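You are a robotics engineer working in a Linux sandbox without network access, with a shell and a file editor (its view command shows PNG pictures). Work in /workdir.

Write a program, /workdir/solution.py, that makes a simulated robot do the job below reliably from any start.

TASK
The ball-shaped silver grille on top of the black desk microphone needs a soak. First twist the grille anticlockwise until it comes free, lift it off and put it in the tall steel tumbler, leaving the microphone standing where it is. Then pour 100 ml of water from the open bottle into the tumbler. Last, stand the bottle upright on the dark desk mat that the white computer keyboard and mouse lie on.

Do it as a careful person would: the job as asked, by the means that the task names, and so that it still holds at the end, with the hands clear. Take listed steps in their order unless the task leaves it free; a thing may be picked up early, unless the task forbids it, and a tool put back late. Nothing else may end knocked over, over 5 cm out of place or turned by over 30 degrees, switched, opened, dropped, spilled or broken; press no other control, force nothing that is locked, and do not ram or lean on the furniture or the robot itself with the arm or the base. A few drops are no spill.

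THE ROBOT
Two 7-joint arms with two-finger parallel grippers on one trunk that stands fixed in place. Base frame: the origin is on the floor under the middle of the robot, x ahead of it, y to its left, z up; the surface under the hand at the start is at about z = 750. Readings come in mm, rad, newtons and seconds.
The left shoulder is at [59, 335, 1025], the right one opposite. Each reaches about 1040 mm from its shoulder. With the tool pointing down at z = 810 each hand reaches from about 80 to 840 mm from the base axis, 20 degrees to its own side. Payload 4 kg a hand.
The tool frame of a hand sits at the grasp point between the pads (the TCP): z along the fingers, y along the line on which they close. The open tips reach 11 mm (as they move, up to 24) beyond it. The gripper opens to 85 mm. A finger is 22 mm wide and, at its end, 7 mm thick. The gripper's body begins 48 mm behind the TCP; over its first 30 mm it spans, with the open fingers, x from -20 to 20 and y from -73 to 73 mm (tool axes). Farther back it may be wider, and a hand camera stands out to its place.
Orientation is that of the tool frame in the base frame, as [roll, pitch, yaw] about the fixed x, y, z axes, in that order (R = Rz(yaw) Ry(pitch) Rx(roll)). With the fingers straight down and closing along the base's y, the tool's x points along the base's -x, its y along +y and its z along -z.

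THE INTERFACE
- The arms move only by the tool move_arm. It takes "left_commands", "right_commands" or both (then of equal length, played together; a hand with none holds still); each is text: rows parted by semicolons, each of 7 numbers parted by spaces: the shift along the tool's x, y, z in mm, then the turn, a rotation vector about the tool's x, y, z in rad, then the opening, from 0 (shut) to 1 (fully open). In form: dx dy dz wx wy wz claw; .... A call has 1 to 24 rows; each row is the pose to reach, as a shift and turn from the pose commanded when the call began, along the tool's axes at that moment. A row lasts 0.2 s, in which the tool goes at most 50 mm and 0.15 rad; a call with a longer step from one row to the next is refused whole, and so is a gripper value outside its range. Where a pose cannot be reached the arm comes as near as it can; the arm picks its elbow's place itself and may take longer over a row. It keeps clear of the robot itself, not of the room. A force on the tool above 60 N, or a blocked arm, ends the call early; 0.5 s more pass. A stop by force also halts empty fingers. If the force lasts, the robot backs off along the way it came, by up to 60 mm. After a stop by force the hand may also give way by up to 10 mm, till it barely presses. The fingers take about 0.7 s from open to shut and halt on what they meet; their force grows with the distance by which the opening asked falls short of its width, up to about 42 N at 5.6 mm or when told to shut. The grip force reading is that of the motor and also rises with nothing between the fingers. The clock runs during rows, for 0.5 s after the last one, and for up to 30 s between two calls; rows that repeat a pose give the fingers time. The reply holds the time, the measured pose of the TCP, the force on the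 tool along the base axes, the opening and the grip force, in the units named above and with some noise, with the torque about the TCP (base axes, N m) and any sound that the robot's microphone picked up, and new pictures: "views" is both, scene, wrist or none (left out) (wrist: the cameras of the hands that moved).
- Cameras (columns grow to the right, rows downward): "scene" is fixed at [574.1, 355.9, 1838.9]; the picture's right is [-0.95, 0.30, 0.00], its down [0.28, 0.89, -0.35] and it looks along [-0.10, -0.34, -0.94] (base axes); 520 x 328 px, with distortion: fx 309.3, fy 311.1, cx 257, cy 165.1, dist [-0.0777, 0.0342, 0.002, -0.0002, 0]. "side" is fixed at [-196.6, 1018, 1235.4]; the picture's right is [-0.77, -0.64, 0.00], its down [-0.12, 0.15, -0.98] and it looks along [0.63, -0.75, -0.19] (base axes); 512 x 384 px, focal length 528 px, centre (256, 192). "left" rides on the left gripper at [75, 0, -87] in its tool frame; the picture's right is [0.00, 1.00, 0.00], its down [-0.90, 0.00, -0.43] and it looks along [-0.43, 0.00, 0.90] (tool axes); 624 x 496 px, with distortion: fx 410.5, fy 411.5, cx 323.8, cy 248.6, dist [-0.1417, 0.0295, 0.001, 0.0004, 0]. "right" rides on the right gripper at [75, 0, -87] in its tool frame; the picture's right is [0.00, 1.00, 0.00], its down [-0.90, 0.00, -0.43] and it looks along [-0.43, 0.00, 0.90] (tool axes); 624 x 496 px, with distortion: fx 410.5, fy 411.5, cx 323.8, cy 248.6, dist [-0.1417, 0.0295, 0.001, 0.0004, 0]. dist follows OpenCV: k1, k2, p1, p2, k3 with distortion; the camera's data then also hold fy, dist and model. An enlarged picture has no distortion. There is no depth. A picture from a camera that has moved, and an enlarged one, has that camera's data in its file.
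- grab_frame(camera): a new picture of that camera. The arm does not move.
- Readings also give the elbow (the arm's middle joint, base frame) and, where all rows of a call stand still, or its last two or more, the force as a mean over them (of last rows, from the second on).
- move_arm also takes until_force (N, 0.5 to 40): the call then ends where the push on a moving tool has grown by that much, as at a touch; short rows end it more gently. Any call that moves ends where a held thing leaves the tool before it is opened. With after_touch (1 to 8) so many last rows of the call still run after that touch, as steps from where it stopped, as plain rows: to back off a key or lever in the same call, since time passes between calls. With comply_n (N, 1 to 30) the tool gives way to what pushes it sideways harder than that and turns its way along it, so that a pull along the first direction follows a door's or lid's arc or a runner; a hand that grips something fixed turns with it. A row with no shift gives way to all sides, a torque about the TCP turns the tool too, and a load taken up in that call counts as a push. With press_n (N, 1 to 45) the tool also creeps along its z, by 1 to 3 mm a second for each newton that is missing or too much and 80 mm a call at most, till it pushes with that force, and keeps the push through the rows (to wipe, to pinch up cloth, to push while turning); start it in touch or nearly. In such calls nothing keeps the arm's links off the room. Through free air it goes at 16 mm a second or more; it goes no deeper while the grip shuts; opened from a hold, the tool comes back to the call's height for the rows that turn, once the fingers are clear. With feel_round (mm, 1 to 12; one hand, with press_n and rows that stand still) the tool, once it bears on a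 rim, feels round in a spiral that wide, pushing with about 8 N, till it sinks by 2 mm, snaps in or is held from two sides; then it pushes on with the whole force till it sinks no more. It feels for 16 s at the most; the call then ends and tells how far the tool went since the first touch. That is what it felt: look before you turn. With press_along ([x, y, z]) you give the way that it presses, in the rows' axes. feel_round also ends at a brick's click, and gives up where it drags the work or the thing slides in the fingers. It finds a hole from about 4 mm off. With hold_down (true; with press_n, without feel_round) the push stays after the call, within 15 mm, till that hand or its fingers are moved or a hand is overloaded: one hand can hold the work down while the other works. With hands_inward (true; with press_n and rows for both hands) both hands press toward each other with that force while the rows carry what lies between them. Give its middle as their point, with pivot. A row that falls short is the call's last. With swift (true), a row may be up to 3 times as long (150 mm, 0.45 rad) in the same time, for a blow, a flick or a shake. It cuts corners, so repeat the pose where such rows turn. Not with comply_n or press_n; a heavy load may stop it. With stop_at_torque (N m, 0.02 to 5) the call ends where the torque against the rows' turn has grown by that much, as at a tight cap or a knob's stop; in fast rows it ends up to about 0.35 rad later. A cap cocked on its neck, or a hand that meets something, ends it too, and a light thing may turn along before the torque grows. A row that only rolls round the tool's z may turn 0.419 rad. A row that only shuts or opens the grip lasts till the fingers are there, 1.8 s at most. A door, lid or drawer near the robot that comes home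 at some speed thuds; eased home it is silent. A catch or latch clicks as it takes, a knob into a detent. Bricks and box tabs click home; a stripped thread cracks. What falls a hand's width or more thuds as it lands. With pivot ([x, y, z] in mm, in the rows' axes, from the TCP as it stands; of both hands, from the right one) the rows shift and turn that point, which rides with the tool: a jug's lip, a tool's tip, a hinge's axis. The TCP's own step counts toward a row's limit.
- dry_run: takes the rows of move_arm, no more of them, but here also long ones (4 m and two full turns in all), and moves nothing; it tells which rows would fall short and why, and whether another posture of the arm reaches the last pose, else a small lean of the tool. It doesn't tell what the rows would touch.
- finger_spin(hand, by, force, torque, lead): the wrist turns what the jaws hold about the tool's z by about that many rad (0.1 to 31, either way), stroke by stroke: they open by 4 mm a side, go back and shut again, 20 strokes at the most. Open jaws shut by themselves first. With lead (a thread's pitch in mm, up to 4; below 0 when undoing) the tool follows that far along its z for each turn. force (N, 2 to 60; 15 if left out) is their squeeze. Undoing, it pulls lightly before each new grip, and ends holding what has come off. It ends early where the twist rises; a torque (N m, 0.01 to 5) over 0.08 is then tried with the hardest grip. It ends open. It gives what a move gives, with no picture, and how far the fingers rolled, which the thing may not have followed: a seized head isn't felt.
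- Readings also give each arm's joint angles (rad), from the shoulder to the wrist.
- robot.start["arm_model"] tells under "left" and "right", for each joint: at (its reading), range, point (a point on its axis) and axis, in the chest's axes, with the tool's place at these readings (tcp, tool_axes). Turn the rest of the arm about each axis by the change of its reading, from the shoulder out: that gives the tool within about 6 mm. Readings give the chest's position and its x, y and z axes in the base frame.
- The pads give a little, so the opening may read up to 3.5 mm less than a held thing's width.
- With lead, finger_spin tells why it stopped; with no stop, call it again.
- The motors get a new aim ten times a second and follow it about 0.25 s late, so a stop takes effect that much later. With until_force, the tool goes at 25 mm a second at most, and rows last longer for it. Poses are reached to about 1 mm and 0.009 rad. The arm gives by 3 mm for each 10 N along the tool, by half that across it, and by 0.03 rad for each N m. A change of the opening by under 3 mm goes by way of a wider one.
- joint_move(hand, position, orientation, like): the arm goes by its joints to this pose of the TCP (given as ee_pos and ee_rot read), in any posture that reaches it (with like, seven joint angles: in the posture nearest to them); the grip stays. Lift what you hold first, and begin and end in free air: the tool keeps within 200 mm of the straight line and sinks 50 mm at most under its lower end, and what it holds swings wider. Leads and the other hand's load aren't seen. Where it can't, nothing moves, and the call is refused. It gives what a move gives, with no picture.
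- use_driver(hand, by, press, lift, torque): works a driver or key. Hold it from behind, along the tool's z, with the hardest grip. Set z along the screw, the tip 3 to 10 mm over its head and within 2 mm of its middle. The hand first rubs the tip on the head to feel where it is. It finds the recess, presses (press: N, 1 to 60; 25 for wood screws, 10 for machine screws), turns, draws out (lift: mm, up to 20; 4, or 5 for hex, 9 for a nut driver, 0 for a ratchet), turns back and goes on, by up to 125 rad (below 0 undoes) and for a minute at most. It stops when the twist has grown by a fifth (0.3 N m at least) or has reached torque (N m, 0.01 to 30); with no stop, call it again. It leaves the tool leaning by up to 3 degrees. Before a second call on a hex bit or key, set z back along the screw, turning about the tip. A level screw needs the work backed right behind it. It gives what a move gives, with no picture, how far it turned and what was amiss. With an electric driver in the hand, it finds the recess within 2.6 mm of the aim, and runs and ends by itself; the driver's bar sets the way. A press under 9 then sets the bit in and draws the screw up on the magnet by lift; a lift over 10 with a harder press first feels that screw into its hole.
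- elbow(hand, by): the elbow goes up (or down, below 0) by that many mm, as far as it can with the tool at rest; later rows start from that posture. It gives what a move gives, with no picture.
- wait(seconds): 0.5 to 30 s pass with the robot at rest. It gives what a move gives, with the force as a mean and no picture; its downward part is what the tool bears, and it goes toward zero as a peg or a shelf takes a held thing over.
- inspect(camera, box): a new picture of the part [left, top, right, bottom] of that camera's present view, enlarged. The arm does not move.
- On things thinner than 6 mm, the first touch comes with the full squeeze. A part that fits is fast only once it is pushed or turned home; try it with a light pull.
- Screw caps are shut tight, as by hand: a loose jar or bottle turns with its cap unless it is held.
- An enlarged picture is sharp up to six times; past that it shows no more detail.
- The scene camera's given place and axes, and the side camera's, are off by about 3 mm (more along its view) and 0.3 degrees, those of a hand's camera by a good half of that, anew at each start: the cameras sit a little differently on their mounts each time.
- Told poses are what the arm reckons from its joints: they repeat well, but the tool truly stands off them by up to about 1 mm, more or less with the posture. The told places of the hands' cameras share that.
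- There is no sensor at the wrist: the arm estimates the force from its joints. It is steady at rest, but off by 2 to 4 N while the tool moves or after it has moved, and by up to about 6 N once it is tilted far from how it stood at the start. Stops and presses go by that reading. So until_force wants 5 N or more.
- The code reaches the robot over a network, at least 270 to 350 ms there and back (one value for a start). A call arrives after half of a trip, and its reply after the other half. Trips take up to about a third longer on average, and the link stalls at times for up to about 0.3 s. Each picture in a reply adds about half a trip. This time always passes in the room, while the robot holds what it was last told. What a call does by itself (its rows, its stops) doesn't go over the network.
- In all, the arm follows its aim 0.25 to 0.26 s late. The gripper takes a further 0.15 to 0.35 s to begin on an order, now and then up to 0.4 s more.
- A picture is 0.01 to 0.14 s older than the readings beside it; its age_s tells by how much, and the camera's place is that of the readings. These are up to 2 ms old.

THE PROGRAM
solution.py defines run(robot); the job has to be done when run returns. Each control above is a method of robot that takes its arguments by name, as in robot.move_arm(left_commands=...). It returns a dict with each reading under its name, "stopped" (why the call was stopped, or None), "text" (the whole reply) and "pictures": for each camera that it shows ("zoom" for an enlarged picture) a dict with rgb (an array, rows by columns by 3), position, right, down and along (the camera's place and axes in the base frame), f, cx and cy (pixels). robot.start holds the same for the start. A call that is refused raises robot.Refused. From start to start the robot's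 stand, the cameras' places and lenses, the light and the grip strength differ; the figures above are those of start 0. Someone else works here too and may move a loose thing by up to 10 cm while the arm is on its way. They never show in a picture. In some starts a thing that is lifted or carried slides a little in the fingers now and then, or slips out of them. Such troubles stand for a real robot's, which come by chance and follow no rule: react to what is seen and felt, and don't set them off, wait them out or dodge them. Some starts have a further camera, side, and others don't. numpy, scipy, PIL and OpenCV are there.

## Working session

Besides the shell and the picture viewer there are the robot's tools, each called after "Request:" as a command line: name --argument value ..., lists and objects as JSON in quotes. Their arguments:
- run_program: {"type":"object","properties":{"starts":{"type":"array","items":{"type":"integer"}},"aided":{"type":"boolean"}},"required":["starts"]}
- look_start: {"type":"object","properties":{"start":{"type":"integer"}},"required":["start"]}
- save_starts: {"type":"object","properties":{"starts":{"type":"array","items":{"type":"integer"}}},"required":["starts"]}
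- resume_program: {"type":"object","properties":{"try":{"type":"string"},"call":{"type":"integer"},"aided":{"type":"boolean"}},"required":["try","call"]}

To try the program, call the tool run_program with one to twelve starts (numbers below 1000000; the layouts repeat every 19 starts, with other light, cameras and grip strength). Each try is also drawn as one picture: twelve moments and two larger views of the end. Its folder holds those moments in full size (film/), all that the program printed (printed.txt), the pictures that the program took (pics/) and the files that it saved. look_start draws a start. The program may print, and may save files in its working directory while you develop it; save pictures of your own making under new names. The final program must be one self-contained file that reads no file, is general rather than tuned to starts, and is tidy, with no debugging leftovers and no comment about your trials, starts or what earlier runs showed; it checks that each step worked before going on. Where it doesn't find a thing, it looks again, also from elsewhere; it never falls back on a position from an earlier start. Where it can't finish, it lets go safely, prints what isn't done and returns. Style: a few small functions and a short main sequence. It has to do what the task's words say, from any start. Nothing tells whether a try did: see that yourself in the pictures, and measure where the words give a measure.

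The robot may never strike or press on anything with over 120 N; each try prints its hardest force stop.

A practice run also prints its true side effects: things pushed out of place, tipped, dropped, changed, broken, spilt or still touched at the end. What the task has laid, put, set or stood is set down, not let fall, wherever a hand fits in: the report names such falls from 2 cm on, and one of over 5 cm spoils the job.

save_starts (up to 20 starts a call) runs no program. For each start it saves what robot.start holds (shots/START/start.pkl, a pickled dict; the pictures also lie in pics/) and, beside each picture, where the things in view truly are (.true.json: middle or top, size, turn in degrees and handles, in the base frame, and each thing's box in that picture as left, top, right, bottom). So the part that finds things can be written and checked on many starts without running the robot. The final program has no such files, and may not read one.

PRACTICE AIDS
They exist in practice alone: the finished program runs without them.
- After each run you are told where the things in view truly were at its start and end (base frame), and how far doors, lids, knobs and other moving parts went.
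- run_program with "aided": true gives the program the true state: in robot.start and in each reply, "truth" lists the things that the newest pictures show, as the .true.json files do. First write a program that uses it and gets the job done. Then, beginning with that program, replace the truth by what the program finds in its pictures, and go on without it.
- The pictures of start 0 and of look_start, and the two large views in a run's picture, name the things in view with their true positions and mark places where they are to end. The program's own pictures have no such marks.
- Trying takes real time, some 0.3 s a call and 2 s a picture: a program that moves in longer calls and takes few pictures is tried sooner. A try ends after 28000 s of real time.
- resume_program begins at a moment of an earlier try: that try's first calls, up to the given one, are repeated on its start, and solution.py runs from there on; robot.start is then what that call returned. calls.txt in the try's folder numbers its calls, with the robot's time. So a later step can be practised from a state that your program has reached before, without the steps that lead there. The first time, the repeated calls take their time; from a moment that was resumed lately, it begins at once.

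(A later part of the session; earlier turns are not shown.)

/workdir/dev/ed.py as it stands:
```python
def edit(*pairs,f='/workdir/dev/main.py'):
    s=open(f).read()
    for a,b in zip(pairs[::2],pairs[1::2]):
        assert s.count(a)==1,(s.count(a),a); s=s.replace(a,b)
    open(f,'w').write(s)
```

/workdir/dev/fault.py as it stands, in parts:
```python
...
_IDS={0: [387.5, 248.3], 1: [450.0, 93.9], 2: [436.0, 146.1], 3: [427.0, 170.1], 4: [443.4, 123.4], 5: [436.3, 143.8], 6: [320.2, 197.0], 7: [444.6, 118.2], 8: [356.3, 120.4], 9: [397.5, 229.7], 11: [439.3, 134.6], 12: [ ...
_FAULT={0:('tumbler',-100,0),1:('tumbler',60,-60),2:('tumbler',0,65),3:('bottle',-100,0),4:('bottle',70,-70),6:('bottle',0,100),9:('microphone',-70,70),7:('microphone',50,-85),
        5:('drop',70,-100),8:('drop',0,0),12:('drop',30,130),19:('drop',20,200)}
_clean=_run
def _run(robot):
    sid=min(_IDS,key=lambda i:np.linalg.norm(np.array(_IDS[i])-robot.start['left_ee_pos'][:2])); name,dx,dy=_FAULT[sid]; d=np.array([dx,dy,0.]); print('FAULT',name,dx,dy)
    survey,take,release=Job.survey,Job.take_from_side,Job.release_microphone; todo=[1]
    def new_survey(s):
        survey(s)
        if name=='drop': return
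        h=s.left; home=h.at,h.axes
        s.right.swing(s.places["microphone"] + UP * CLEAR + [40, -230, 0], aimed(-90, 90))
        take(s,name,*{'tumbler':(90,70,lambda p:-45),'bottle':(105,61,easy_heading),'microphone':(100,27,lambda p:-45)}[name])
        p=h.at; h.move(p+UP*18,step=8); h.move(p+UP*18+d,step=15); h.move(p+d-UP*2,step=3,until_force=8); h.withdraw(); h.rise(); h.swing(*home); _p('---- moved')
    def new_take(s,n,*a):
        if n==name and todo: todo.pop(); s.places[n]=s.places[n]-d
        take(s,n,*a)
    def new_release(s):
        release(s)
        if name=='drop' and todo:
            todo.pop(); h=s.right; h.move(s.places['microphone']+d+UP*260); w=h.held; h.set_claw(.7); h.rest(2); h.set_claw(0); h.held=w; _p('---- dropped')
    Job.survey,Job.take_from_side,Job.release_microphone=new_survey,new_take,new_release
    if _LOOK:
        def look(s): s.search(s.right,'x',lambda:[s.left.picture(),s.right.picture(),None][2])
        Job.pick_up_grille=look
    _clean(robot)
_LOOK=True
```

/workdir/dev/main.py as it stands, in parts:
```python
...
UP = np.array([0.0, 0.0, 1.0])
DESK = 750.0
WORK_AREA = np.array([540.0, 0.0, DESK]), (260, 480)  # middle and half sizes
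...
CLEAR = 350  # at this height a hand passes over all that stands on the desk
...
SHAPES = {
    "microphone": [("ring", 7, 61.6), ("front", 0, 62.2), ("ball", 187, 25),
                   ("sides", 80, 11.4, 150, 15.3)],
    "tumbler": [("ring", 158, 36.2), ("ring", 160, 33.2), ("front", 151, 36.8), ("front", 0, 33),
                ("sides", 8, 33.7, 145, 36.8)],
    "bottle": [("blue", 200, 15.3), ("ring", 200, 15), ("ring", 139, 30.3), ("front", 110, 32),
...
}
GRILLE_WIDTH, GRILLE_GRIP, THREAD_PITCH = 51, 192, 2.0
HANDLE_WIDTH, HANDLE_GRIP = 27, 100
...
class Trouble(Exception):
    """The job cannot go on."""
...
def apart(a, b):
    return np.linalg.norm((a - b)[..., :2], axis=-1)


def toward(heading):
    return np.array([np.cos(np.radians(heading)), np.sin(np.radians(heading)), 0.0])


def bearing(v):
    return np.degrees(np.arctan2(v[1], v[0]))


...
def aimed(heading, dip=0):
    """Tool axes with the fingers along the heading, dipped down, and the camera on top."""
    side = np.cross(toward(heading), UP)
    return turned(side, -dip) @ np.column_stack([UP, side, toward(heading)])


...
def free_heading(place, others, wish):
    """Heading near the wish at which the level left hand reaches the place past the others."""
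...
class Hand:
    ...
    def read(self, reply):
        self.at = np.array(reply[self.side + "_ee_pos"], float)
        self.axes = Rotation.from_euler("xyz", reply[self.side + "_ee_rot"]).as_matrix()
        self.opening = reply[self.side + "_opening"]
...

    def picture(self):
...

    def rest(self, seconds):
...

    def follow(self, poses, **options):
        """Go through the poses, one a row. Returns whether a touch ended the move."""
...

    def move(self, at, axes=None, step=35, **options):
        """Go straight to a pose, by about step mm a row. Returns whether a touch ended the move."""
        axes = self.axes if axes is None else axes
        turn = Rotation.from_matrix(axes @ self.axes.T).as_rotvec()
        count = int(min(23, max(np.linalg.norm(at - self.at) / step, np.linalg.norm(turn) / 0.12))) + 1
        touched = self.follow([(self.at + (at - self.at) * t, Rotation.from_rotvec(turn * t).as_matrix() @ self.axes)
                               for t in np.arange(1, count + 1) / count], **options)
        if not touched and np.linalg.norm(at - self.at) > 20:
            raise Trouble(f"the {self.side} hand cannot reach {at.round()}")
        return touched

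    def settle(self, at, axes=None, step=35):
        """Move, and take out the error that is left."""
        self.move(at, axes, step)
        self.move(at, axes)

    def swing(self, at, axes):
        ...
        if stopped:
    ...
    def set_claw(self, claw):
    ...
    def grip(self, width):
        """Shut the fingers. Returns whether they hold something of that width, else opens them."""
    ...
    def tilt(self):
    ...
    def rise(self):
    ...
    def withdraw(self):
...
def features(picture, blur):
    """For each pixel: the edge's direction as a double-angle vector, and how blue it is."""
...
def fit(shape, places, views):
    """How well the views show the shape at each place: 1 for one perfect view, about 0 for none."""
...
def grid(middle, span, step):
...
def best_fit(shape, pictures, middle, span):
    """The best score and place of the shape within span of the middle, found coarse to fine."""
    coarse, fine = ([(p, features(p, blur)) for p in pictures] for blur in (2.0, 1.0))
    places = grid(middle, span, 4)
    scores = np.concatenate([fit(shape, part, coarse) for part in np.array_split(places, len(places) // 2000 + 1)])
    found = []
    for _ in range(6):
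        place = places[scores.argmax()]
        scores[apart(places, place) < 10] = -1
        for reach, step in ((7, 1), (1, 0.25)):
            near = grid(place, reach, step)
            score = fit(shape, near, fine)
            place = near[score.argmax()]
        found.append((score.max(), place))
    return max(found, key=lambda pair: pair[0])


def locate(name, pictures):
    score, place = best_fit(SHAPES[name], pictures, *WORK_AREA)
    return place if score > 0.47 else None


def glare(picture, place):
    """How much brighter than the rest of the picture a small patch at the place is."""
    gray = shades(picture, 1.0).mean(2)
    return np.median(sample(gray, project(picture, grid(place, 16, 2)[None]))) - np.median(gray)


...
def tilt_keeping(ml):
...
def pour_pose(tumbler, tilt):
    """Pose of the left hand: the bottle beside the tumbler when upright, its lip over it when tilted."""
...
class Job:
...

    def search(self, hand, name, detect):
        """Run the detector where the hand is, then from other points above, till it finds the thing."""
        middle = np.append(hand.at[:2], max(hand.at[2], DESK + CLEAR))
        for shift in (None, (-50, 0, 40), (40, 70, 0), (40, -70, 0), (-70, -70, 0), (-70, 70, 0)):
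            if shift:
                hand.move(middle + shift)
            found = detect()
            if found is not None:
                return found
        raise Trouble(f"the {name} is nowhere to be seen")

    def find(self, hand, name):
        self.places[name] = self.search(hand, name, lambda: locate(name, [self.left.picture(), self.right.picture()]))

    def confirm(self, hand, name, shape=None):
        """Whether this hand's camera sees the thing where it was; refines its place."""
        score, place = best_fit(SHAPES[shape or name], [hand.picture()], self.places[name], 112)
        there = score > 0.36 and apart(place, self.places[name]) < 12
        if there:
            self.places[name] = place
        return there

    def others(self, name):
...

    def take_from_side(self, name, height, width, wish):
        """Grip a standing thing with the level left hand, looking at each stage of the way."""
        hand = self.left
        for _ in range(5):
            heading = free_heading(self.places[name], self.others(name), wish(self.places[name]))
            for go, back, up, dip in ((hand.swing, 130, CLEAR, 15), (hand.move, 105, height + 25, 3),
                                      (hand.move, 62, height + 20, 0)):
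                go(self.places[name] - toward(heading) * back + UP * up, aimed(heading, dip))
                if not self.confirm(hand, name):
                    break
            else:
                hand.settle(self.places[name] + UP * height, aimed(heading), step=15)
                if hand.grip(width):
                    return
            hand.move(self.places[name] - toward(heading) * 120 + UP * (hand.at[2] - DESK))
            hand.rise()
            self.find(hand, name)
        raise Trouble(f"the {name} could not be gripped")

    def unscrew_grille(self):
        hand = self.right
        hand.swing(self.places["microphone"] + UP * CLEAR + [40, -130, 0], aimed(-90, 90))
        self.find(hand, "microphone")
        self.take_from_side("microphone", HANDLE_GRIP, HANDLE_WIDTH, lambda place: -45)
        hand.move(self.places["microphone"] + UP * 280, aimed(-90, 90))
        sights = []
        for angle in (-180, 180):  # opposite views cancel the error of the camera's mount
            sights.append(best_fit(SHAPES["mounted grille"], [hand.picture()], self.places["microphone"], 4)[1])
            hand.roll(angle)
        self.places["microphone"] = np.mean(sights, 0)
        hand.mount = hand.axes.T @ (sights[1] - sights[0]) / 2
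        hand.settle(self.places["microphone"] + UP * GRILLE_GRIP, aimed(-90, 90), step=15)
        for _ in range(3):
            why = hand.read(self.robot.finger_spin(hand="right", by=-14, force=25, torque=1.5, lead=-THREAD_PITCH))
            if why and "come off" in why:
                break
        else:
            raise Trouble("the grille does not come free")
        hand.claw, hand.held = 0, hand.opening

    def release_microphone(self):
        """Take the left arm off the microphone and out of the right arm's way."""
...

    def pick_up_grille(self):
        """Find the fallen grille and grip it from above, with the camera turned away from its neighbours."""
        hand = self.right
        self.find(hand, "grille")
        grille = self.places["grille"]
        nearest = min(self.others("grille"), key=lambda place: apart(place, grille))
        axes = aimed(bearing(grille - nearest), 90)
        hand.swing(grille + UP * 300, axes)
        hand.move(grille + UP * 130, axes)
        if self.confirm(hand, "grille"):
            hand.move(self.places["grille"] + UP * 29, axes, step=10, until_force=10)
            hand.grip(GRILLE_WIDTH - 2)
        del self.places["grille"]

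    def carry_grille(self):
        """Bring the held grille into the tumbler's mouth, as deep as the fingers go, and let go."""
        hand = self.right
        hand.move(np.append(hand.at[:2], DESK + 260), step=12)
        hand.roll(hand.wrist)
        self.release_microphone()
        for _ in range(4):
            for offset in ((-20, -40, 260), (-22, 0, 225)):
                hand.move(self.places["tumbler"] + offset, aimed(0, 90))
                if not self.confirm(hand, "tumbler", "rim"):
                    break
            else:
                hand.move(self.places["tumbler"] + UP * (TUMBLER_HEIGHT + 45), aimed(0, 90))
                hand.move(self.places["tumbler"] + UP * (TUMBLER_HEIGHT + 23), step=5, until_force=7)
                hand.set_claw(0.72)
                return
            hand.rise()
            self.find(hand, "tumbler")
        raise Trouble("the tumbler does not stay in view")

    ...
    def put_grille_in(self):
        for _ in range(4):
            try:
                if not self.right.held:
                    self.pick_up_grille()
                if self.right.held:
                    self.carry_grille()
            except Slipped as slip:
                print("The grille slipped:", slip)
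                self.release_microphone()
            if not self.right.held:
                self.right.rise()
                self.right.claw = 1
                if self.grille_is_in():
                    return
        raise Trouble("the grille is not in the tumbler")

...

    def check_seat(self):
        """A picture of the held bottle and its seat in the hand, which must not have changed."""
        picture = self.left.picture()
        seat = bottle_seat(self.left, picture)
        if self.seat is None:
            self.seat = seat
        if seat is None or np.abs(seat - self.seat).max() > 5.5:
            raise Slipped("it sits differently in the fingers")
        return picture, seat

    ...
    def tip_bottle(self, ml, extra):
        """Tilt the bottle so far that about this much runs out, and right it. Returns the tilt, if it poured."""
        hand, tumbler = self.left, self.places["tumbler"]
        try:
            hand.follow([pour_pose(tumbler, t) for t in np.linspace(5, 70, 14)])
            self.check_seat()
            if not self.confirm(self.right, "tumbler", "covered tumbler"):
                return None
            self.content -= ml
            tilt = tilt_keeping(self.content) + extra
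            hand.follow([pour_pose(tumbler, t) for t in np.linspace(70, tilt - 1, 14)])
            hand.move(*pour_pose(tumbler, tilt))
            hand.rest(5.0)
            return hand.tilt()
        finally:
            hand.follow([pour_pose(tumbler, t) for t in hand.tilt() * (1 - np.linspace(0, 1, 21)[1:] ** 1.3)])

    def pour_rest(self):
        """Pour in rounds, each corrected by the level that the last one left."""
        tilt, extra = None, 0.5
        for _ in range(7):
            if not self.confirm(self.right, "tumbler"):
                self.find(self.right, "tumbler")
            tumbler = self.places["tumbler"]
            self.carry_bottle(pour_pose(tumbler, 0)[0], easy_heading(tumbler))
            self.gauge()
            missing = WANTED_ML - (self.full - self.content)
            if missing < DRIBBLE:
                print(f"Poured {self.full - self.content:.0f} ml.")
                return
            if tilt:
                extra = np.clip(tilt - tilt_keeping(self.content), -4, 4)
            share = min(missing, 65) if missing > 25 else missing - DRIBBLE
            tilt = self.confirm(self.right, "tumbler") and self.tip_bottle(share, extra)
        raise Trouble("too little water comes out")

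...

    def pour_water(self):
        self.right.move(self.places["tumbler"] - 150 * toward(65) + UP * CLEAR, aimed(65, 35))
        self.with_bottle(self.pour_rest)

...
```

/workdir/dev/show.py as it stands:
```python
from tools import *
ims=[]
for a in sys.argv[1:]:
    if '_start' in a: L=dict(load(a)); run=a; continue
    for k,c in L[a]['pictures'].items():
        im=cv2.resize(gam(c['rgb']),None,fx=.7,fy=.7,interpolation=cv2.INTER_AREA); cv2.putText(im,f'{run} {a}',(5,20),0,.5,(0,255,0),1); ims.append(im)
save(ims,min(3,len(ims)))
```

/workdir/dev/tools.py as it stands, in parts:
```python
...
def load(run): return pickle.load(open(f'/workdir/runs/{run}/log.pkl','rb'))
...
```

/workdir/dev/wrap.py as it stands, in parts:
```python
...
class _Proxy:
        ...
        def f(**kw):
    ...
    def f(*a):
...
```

```bash
cd /workdir/dev; grep -n -B4 -A1 'TRUE water' ../runs/012_start2/trace.txt | sed -n '5,22p' | sed 's/  */ /g' | cut -c1-150; echo; tail -22 ../runs/012_start9/trace.txt | grep -v TRUE | sed 's/  */ /g' | cut -c1-140; echo; python ps.py 012_start6; for s in 5 8 12; do sed -n '/dropped/,$p' ../runs/012_start$s/trace.txt | grep -E 'TRUE microphone gr' | tail -2;  grep -B6 dropped ../runs/012_start$s/trace.txt | grep TRUE; done
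```

```text
--
25- TRUE steel tumbler [550.0, 1.0, 830.0] 0
26-14 39 move_a l [550.1 1.6 857.7] t0.10 F [ 2. 5. -2.] o 72.0 19.5 q [ 1.2 1.2 0.2 2. -1.1 -1.4 -0.2] 
27- TRUE steel tumbler [551.0, 1.0, 848.0] 0
28-15 41 move_a l [550.4 65.7 857.6] t0.01 F [ 3. 4. -1.] o 72.0 19.7 q [ 1.1 1.3 0.3 2.2 -1. -1.5 -0.4] 
29: TRUE water bottle [524.0, 168.0, 859.0] 10
30- TRUE steel tumbler [551.0, 66.0, 848.0] 0
31-16 43 move_a l [549.7 65.1 839.7] t0.05 F [0. 5. 5.] o 72.0 19.4 q [ 1.1 1.3 0.2 2.2 -1. -1.5 -0.4] 
32: TRUE water bottle [524.0, 172.0, 859.0] 12
33- TRUE steel tumbler [550.0, 65.0, 830.0] 0
34-17 46 move_a l [549.8 65.1 839.7] t0.01 F [2. 6. 1.] o 85.2 0.0 q [ 1.1 1.3 0.2 2.2 -1. -1.5 -0.4] 
35: TRUE water bottle [556.0, 283.0, 782.0] 90
36-18 48 move_a l [449.6 70.8 837.8] t0.01 F [3. 4. 0.] o 85.2 0.1 q [ 1.3 1.4 0.1 2.3 -1.3 -1.7 -0.5] 
37: TRUE water bottle [565.0, 281.0, 781.0] 90
38-19 50 move_a l [ 450.6 72.1 1100.1] t15.00 F [ 3. 4. -1.] o 85.2 0.1 q [ 1.3 0.2 0.1 2.3 -1.4 -1.1 0.6] 

27 pic right
 best_fit ['microphone'] 0.41 [ 384. -103.2 750. ]
28 69 move_a r [ 551.5 -239.4 1100.7] t89.89 F [-0. -0. 0.] o 85.1 0.2 q [ 0.2 0.5 -0. 1.1 0. 1.6 -1.8] 
29 pic left
30 pic right
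 best_fit ['microphone'] 0.41 [ 384.2 -104.8 750. ]
31 72 move_a r [ 549.6 -380.2 1099.6] t90.11 F [ 1. 1. -0.] o 85.1 0.1 q [-0.1 0.4 0. 1.1 -0. 1.6 -1.4] 
32 pic left
33 pic right
 best_fit ['microphone'] 0.48 [ 401. -101.8 750. ]
34 83 joint_ l [ 358.3 -106.6 1100.3] t15.00 F [-0. -2. -1.] o 85.1 0.0 q [ 1.4 0.2 -0. 2.3 -1.2 -1. 0.6] 
35 pic left
 best_fit ['microphone'] 0.27 [ 410. -110.8 750. ]
36 85 move_a l [ 368.1 -111.8 1100.2] t15.00 F [-1. -1. -2.] o 85.1 0.1 q [ 1.4 0.3 -0. 2.2 -1.1 -1. 0.6] 
37 86 move_a l [ 367.7 -111.5 1099.6] t15.00 F [-0. -0. -0.] o 85.1 0.2 q [ 1.4 0.3 -0. 2.2 -1.1 -1. 0.6] 
38 pic left
39 pic right
 best_fit ['microphone'] 0.49 [ 401.8 -108. 750. ]
41 89 move_a r [ 549.5 -380.4 1099.5] t90.00 F [ 0. -0. -0.] o 85.1 0.1 q [-0.1 0.4 0. 1.1 -0. 1.6 -1.5] 
42 91 move_a r [ 549.4 -380.3 1199.3] t90.00 F [-1. -0. -0.] o 85.1 0.0 q [-0.1 0.5 0.1 0.7 -0. 1.9 -1.4] 
43 92 move_a l [ 367.7 -111.6 1099.5] t15.00 F [-0. -0. -1.] o 85.1 0.1 q [ 1.4 0.3 -0. 2.2 -1.1 -1. 0.6] 
44 94 move_a l [ 283.2 -63.5 1125. ] t15.00 F [-1. -1. -1.] o 85.1 0.0 q [ 1.6 0.1 -0.2 2.3 -1.4 -1.1 0.7] 

012_start6 S-1.9,1.3 S-2.4,1.8 S-3.5,1.3 
   W140.1 S-4.9,2.9 c0.70 t81.00 o58.8 S-3.5,1.3 
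   W120.4 S-3.9,2.4 c0.68 t83.01 o58.8 S-7.7,1. S5.,1.9 S1.8,5.4 S1.5,5.7 S1.8,5.4 
   W106.3
      TRUE microphone grille [587.0, -329.0, 1006.0] 1
      TRUE microphone grille [607.0, -365.0, 779.0] 31
      TRUE microphone grille [600.0, -367.0, 778.0] 25
      TRUE microphone grille [520.0, -228.0, 1006.0] 0
      TRUE microphone grille [385.0, 30.0, 776.0] 7
      TRUE microphone grille [548.0, -150.0, 1005.0] 0
      TRUE microphone grille [599.0, -358.0, 778.0] 168
      TRUE microphone grille [574.0, -339.0, 771.0] 121
```

```bash
cd /workdir/dev; sed -n '/dropped/,$p' ../runs/012_start5/trace.txt | grep -E "pic|glare|best" | tr '\n' ';' | sed 's/  */ /g'; python show.py 012_start5 40 43 012_start8 39 40 012_start12 40 49
```

```text
38 pic right; glare 1.5265255;39 pic left;40 pic right;42 pic left;43 pic right;45 pic left;46 pic right;48 pic left;49 pic right;51 pic left;52 pic right;54 pic left;55 pic right;
```

View /workdir/dev/v.png

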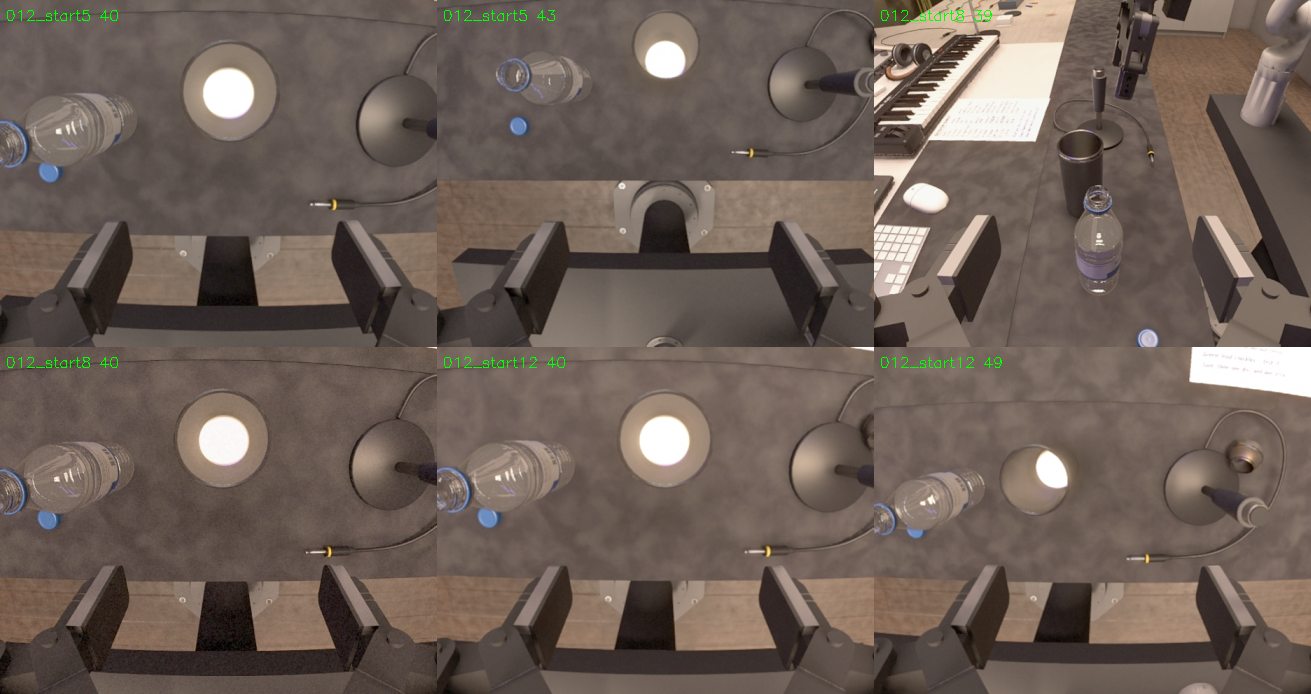

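```bash
cd /workdir/dev; cat > f1.py <<'E'
from g2 import *
for run,tr in (('012_start5',[600,-367]),('012_start12',[574,-339]),('012_start8',[0,0])):
    L=dict(load(run)); P=[L[str(k)]['pictures']['right'] for k in (40,43,46,49,52,55)]
    G=Mn.grid(np.array([540,-100,750.]),(200,400),3)
    for h,r in ((24,24.5),(26,25)):
      S=np.array([np.concatenate([Mn.fit([('ball',h,r)],g,v) for g in np.array_split(G,10)]) for v in ([(p,Mn.features(p,1.3))] for p in P)]); S=np.sort(S,0)
      near=Mn.apart(G,np.array([*tr,0]))<15
      for k in (1,2,3):
        s=S[-k]; f=np.where(near,0,s); t=np.where(near,s,0); print(run,h,k,'true',round(t.max(),2),G[t.argmax()][:2],'false',round(f.max(),2),G[f.argmax()][:2])
E
python f1.py
```

```text
012_start5 24 1 true 0.42 [ 601. -377.] false 0.78 [529. 241.]
012_start5 24 2 true 0.35 [ 592. -359.] false 0.6 [541.  -2.]
012_start5 24 3 true 0.29 [ 595. -362.] false 0.54 [ 517. -188.]
012_start5 26 1 true 0.42 [ 601. -377.] false 0.83 [547. 205.]
012_start5 26 2 true 0.36 [ 598. -359.] false 0.61 [547.  -2.]
012_start5 26 3 true 0.32 [ 595. -362.] false 0.54 [ 529. -191.]
012_start12 24 1 true 0.59 [ 568. -338.] false 0.8 [544. 154.]
012_start12 24 2 true 0.59 [ 568. -338.] false 0.65 [544. -50.]
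012_start12 24 3 true 0.43 [ 568. -338.] false 0.51 [ 526. -233.]
012_start12 26 1 true 0.57 [ 568. -338.] false 0.85 [ 535. -359.]
012_start12 26 2 true 0.57 [ 568. -338.] false 0.71 [547. -50.]
012_start12 26 3 true 0.4 [ 568. -338.] false 0.53 [550. -50.]
012_start8 24 1 true 0.0 [ 340. -500.] false 0.77 [ 541. -305.]
012_start8 24 2 true 0.0 [ 340. -500.] false 0.59 [544.   1.]
012_start8 24 3 true 0.0 [ 340. -500.] false 0.43 [ 520. -179.]
012_start8 26 1 true 0.0 [ 340. -500.] false 0.78 [ 541. -305.]
012_start8 26 2 true 0.0 [ 340. -500.] false 0.6 [544.   1.]
012_start8 26 3 true 0.0 [ 340. -500.] false 0.45 [544.   7.]
```

```bash
cd /workdir/dev; cat > pe.py <<'E'
import sys,re,glob,numpy as np
import main as Mn
rows=[]
for f in sorted(glob.glob(f'/workdir/runs/{sys.argv[1]}*/trace.txt')):
    W=[];T=[];cur=[];O=[]
    for l in open(f):
        w=l.split()
        if w[0]=='water_level': W.append((float(w[1])-2)*Mn.ML_PER_MM)
        elif len(w)>3 and w[3]=='l' and W:
            t=float(re.search(r'\] t([\d.]+)',l).group(1))
            if 72<t<88: cur.append(t); o=float(re.search(r' o ([\d.]+)',l).group(1))
            elif cur: T.append(cur); O.append(o); cur=[]
    if len(W)<3 or len(T)<2: continue
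    ex=[t[-1]-Mn.tilt_keeping(w) for t,w in zip(T,W[1:])]; tgt=Mn.tilt_keeping(W[0]-100)+ex[0]
    print(f.split('/')[-2][:3],f.split('/')[-2][9:],np.round(W[0]-np.array(W[1:])),'extra',np.round(ex,2),'t-tgt',np.round(np.array(T[1])-tgt,2),O); rows.append((W[0]-W[2]-100,(T[1][-1]-tgt)*21.3,(ex[0]-ex[1])*21.3))
rows=np.array(rows); print(rows.mean(0),rows.std(0),np.corrcoef(rows.T)[0])
E
python pe.py '01[12]'
```

```text
011 18 [ 49. 101.] extra [1.09 1.16] t-tgt [-0.76  0.21  0.1 ] [60.0, 60.0]
011 19 [58. 97.] extra [0.92 0.76] t-tgt [-1.09 -0.29 -0.29] [61.1, 61.1]
011 20 [52. 99.] extra [1.21 1.08] t-tgt [-0.6 -0.2 -0.2] [60.0, 60.0]
011 21 [64. 96.] extra [0.46 0.6 ] t-tgt [-1.12 -0.03 -0.03] [60.8, 60.8]
011 22 [ 54. 101.] extra [1.08 1.09] t-tgt [-1.05  0.04  0.04] [60.9, 60.9]
011 25 [49. 98.] extra [1.05 1.09] t-tgt [-1.13 -0.04 -0.04] [60.9, 60.0]
011 28 [ 58. 106.] extra [1.05 0.92] t-tgt [-0.67  0.25  0.14] [59.9, 59.9]
012 0 [ 49. 105.] extra [1.37 1.03] t-tgt [-0.91 -0.11 -0.11] [59.9, 59.9]
012 1 [50. 95.] extra [1.18 1.16] t-tgt [-0.72 -0.26 -0.26] [60.9, 60.9]
012 3 [ 45.  89. 106.] extra [1.45 1.75 1.06] t-tgt [-0.7  -0.19 -0.19] [59.7, 59.7, 59.7]
012 4 [ 49. 104.] extra [1.13 1.2 ] t-tgt [-1.05  0.39  0.27] [58.1, 58.1]
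012 6 [ 58. 100.] extra [0.98 0.97] t-tgt [-1.04 -0.01 -0.01] [58.8, 58.8]
012 7 [ 46.  92. 107.] extra [1.29 1.57 0.89] t-tgt [-0.9 -0.1 -0.1] [60.3, 60.3, 60.3]
[-1.3102701  -1.090976   -0.20547668] [4.74655138 3.35088379 3.64976062] [1.         0.62956853 0.69926998]
```

```bash
cd /workdir/dev; cp main.py main_v2.py; cat > /tmp/e.py <<'E'
import sys; sys.path.insert(0,'/workdir/dev')
from ed import edit
s=open('/workdir/dev/main.py').read()
def part(a,b): return s[s.index(a):s.index(b)]
edit(part('    def move(self','    def settle'),'''    def line(self, at, axes=None, step=35):
        """Poses on the straight way to this one, about step mm apart."""
        turn = Rotation.from_matrix((self.axes if axes is None else axes) @ self.axes.T).as_rotvec()
        count = int(min(23, max(np.linalg.norm(at - self.at) / step, np.linalg.norm(turn) / 0.12))) + 1
        return [(self.at + (at - self.at) * t, Rotation.from_rotvec(turn * t).as_matrix() @ self.axes)
                for t in np.arange(1, count + 1) / count]

    def move(self, at, axes=None, step=35, **options):
        touched = self.follow(self.line(at, axes, step), **options)
        if not touched and np.linalg.norm(at - self.at) > 20:
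            raise Trouble(f"the {self.side} hand cannot reach {at.round()}")

''',
'''    scores = np.concatenate([fit(shape, part, coarse) for part in np.array_split(places, len(places) // 2000 + 1)])
''','''    scores = fit(shape, places, coarse)
''',
'''def glare(''','''def locate_grille(pictures, others):
    """A ball on the desk, clear of the other things, that two of the pictures agree on, or None."""
    places = grid(*WORK_AREA, 4)
    places = places[np.min([apart(places, other) for other in others], 0) > 60]
    scores = np.sort([fit(SHAPES["grille"], places, [(p, features(p, 1.5))]) for p in pictures], 0)[-2]
    return places[scores.argmax()] if scores.max() > 0.53 else None


def glare(''',
part('    def search(','    def find('),'''    def search(self, hand, name, detect):
        """Run the detector where the hand is, then from other points above, till it finds the thing."""
        middle = np.append(hand.at[:2], max(hand.at[2], DESK + CLEAR))
        for shift in (None, (-50, 0), (40, -70), (60, -180), (-40, -180), (-60, 70), (40, 70), (80, 0)):
            if shift:
                hand.follow(hand.line(middle + [*shift, 0]))
            found = detect()
            if found is not None:
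                return found
        raise Trouble(f"the {name} is nowhere to be seen")

''',
part('    def take_from_side(','    def unscrew_grille'),'''    def approach(self, name, height, heading):
        """Bring the level left hand round a standing thing. Returns whether it was there at each stage."""
        hand = self.left
        try:
            hand.swing(self.places[name] - toward(heading) * 130 + UP * CLEAR, aimed(heading, 15))
        except self.robot.Refused:
            return False
        for back, up, dip, step in ((105, 25, 3, 35), (62, 20, 0, 25), (0, 0, 0, 15)):
            if not self.confirm(hand, name):
                return False
            hand.move(self.places[name] - toward(heading) * back + UP * (height + up), aimed(heading, dip), step)
        return True

    def take_from_side(self, name, height, width, wish):
        hand = self.left
        for turn in (0, 0, -10, 10, -20, 20):
            heading = free_heading(self.places[name], self.others(name), wish(self.places[name])) + turn
            if self.approach(name, height, heading) and hand.grip(width):
                return
            if apart(hand.at, self.places[name]) < 90:
                hand.withdraw()
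            hand.rise()
            self.find(hand, name)
        raise Trouble(f"the {name} could not be gripped")

''',
part('    def pick_up_grille(','    def carry_grille'),'''    def pick_up_grille(self):
        """Find the fallen grille and grip it from above, with the camera turned away from its neighbour."""
        self.release_microphone()
        hand, pictures = self.right, [self.left.picture()]

        def detect():
            pictures.append(hand.picture())
            return locate_grille(pictures, self.places.values())

        grille = self.search(hand, "grille", detect)
        nearest = min(self.places.values(), key=lambda place: apart(place, grille))
        axes = aimed(bearing(grille - nearest), 90)
        hand.swing(grille + UP * CLEAR, axes)
        hand.move(grille + UP * 130, axes, step=10, until_force=10)
        score, grille = best_fit(SHAPES["grille"], [hand.picture()], grille, 20)
        if score > LEAST_CONFIRM:
            hand.move(grille + UP * 29, axes, step=10, until_force=10)
            hand.grip(GRILLE_WIDTH)

''',
'GRILLE_WIDTH, GRILLE_GRIP, THREAD_PITCH = 51,','LEAST_FIND, LEAST_CONFIRM = 0.47, 0.36  # outline scores that count as seeing a thing\n\nGRILLE_WIDTH, GRILLE_GRIP, THREAD_PITCH = 49,',
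'score > 0.47','score > LEAST_FIND','score > 0.36 and','score > LEAST_CONFIRM and',
'''                print("The grille slipped:", slip)
                self.release_microphone()
''','''                print("The grille slipped:", slip)
''',
'''            hand.move(*pour_pose(tumbler, tilt))
''','''            for _ in range(4):
                if hand.tilt() < tilt - 0.1:
                    hand.move(*pour_pose(tumbler, tilt - 0.1))
''',
'''        tilt, extra = None, 0.5
        for _ in range(7):
            if not self.confirm(self.right, "tumbler"):
                self.find(self.right, "tumbler")
''','''        tilt, extras = None, []
        for _ in range(8):
            if not self.confirm(self.right, "tumbler"):
                self.find(self.right, "tumbler")
                self.watch_tumbler()
''',
'''                extra = np.clip(tilt - tilt_keeping(self.content), -4, 4)
''','''                extras.append(np.clip(tilt - tilt_keeping(self.content), -4, 4))
''',
'''self.tip_bottle(share, extra)''','''self.tip_bottle(share, np.mean(extras or 0.5))''',
'''    def pour_water(self):
        self.right.move(self.places["tumbler"] - 150 * toward(65) + UP * CLEAR, aimed(65, 35))
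''','''    def pour_water(self):
        self.watch_tumbler()
''',
'''    def check_seat(self):''','''    def watch_tumbler(self):
        self.right.move(self.places["tumbler"] - 150 * toward(65) + UP * CLEAR, aimed(65, 35))

    def check_seat(self):''')
edit("_LOOK=True","_LOOK=False","h.move(s.places['microphone']+d+UP*260); w=h.held; h.set_claw(.7); h.rest(2); h.set_claw(0)",
"h.move(s.places['microphone']+d+UP*260); h.move(h.at-UP*205); w=h.held; h.set_claw(.8); h.move(h.at+UP*205); h.set_claw(0)",
"5:('drop',70,-100),8:('drop',0,0),12:('drop',30,130),19:('drop',20,200)}","5:('drop',90,-90),8:('drop',120,120),12:('fall',0,0),19:('drop',20,200)}",
"    sid=min(","    if not any(np.linalg.norm(np.array(v)-robot.start['left_ee_pos'][:2])<.3 for k,v in _IDS.items() if k in _USE): return _clean(robot)\n    sid=min(",
"_clean=_run","_clean=_run; _USE=(5,8,12)","if name=='drop': return","if name in('drop','fall'): return",
"    if _LOOK:","    if name=='fall': Job.lower_bottle=lambda s:(s.left.move(s.left.at+UP*6),s.left.set_claw(1))\n    if _LOOK:",f='/workdir/dev/fault.py')
E
python /tmp/e.py; cat > f2.py <<'E'
from g2 import *
import time
for run,mic in (('012_start5',[520,-230]),('012_start12',[520,-280]),('012_start8',[520,-230])):
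    L=dict(load(run)); P=[L['39']['pictures']['left']]+[L[str(k)]['pictures']['right'] for k in (40,43,46,49,52,55)]; m=np.array([*mic,750.])
    print(run,Mn.locate_grille(P,[m,m+[30,230,0],m+[0,380,0]]))
t=time.time(); print(Mn.locate('bottle',[L['1']['pictures']['left'],L['2']['pictures']['right']]),time.time()-t)
E
python f2.py; cd ..; cat dev/main.py dev/wrap.py dev/fault.py > solution.py
```

```text
012_start5 None
012_start12 [ 568. -340.  750.]
012_start8 None
[518.5 147.  750. ] 1.1770803928375244
```

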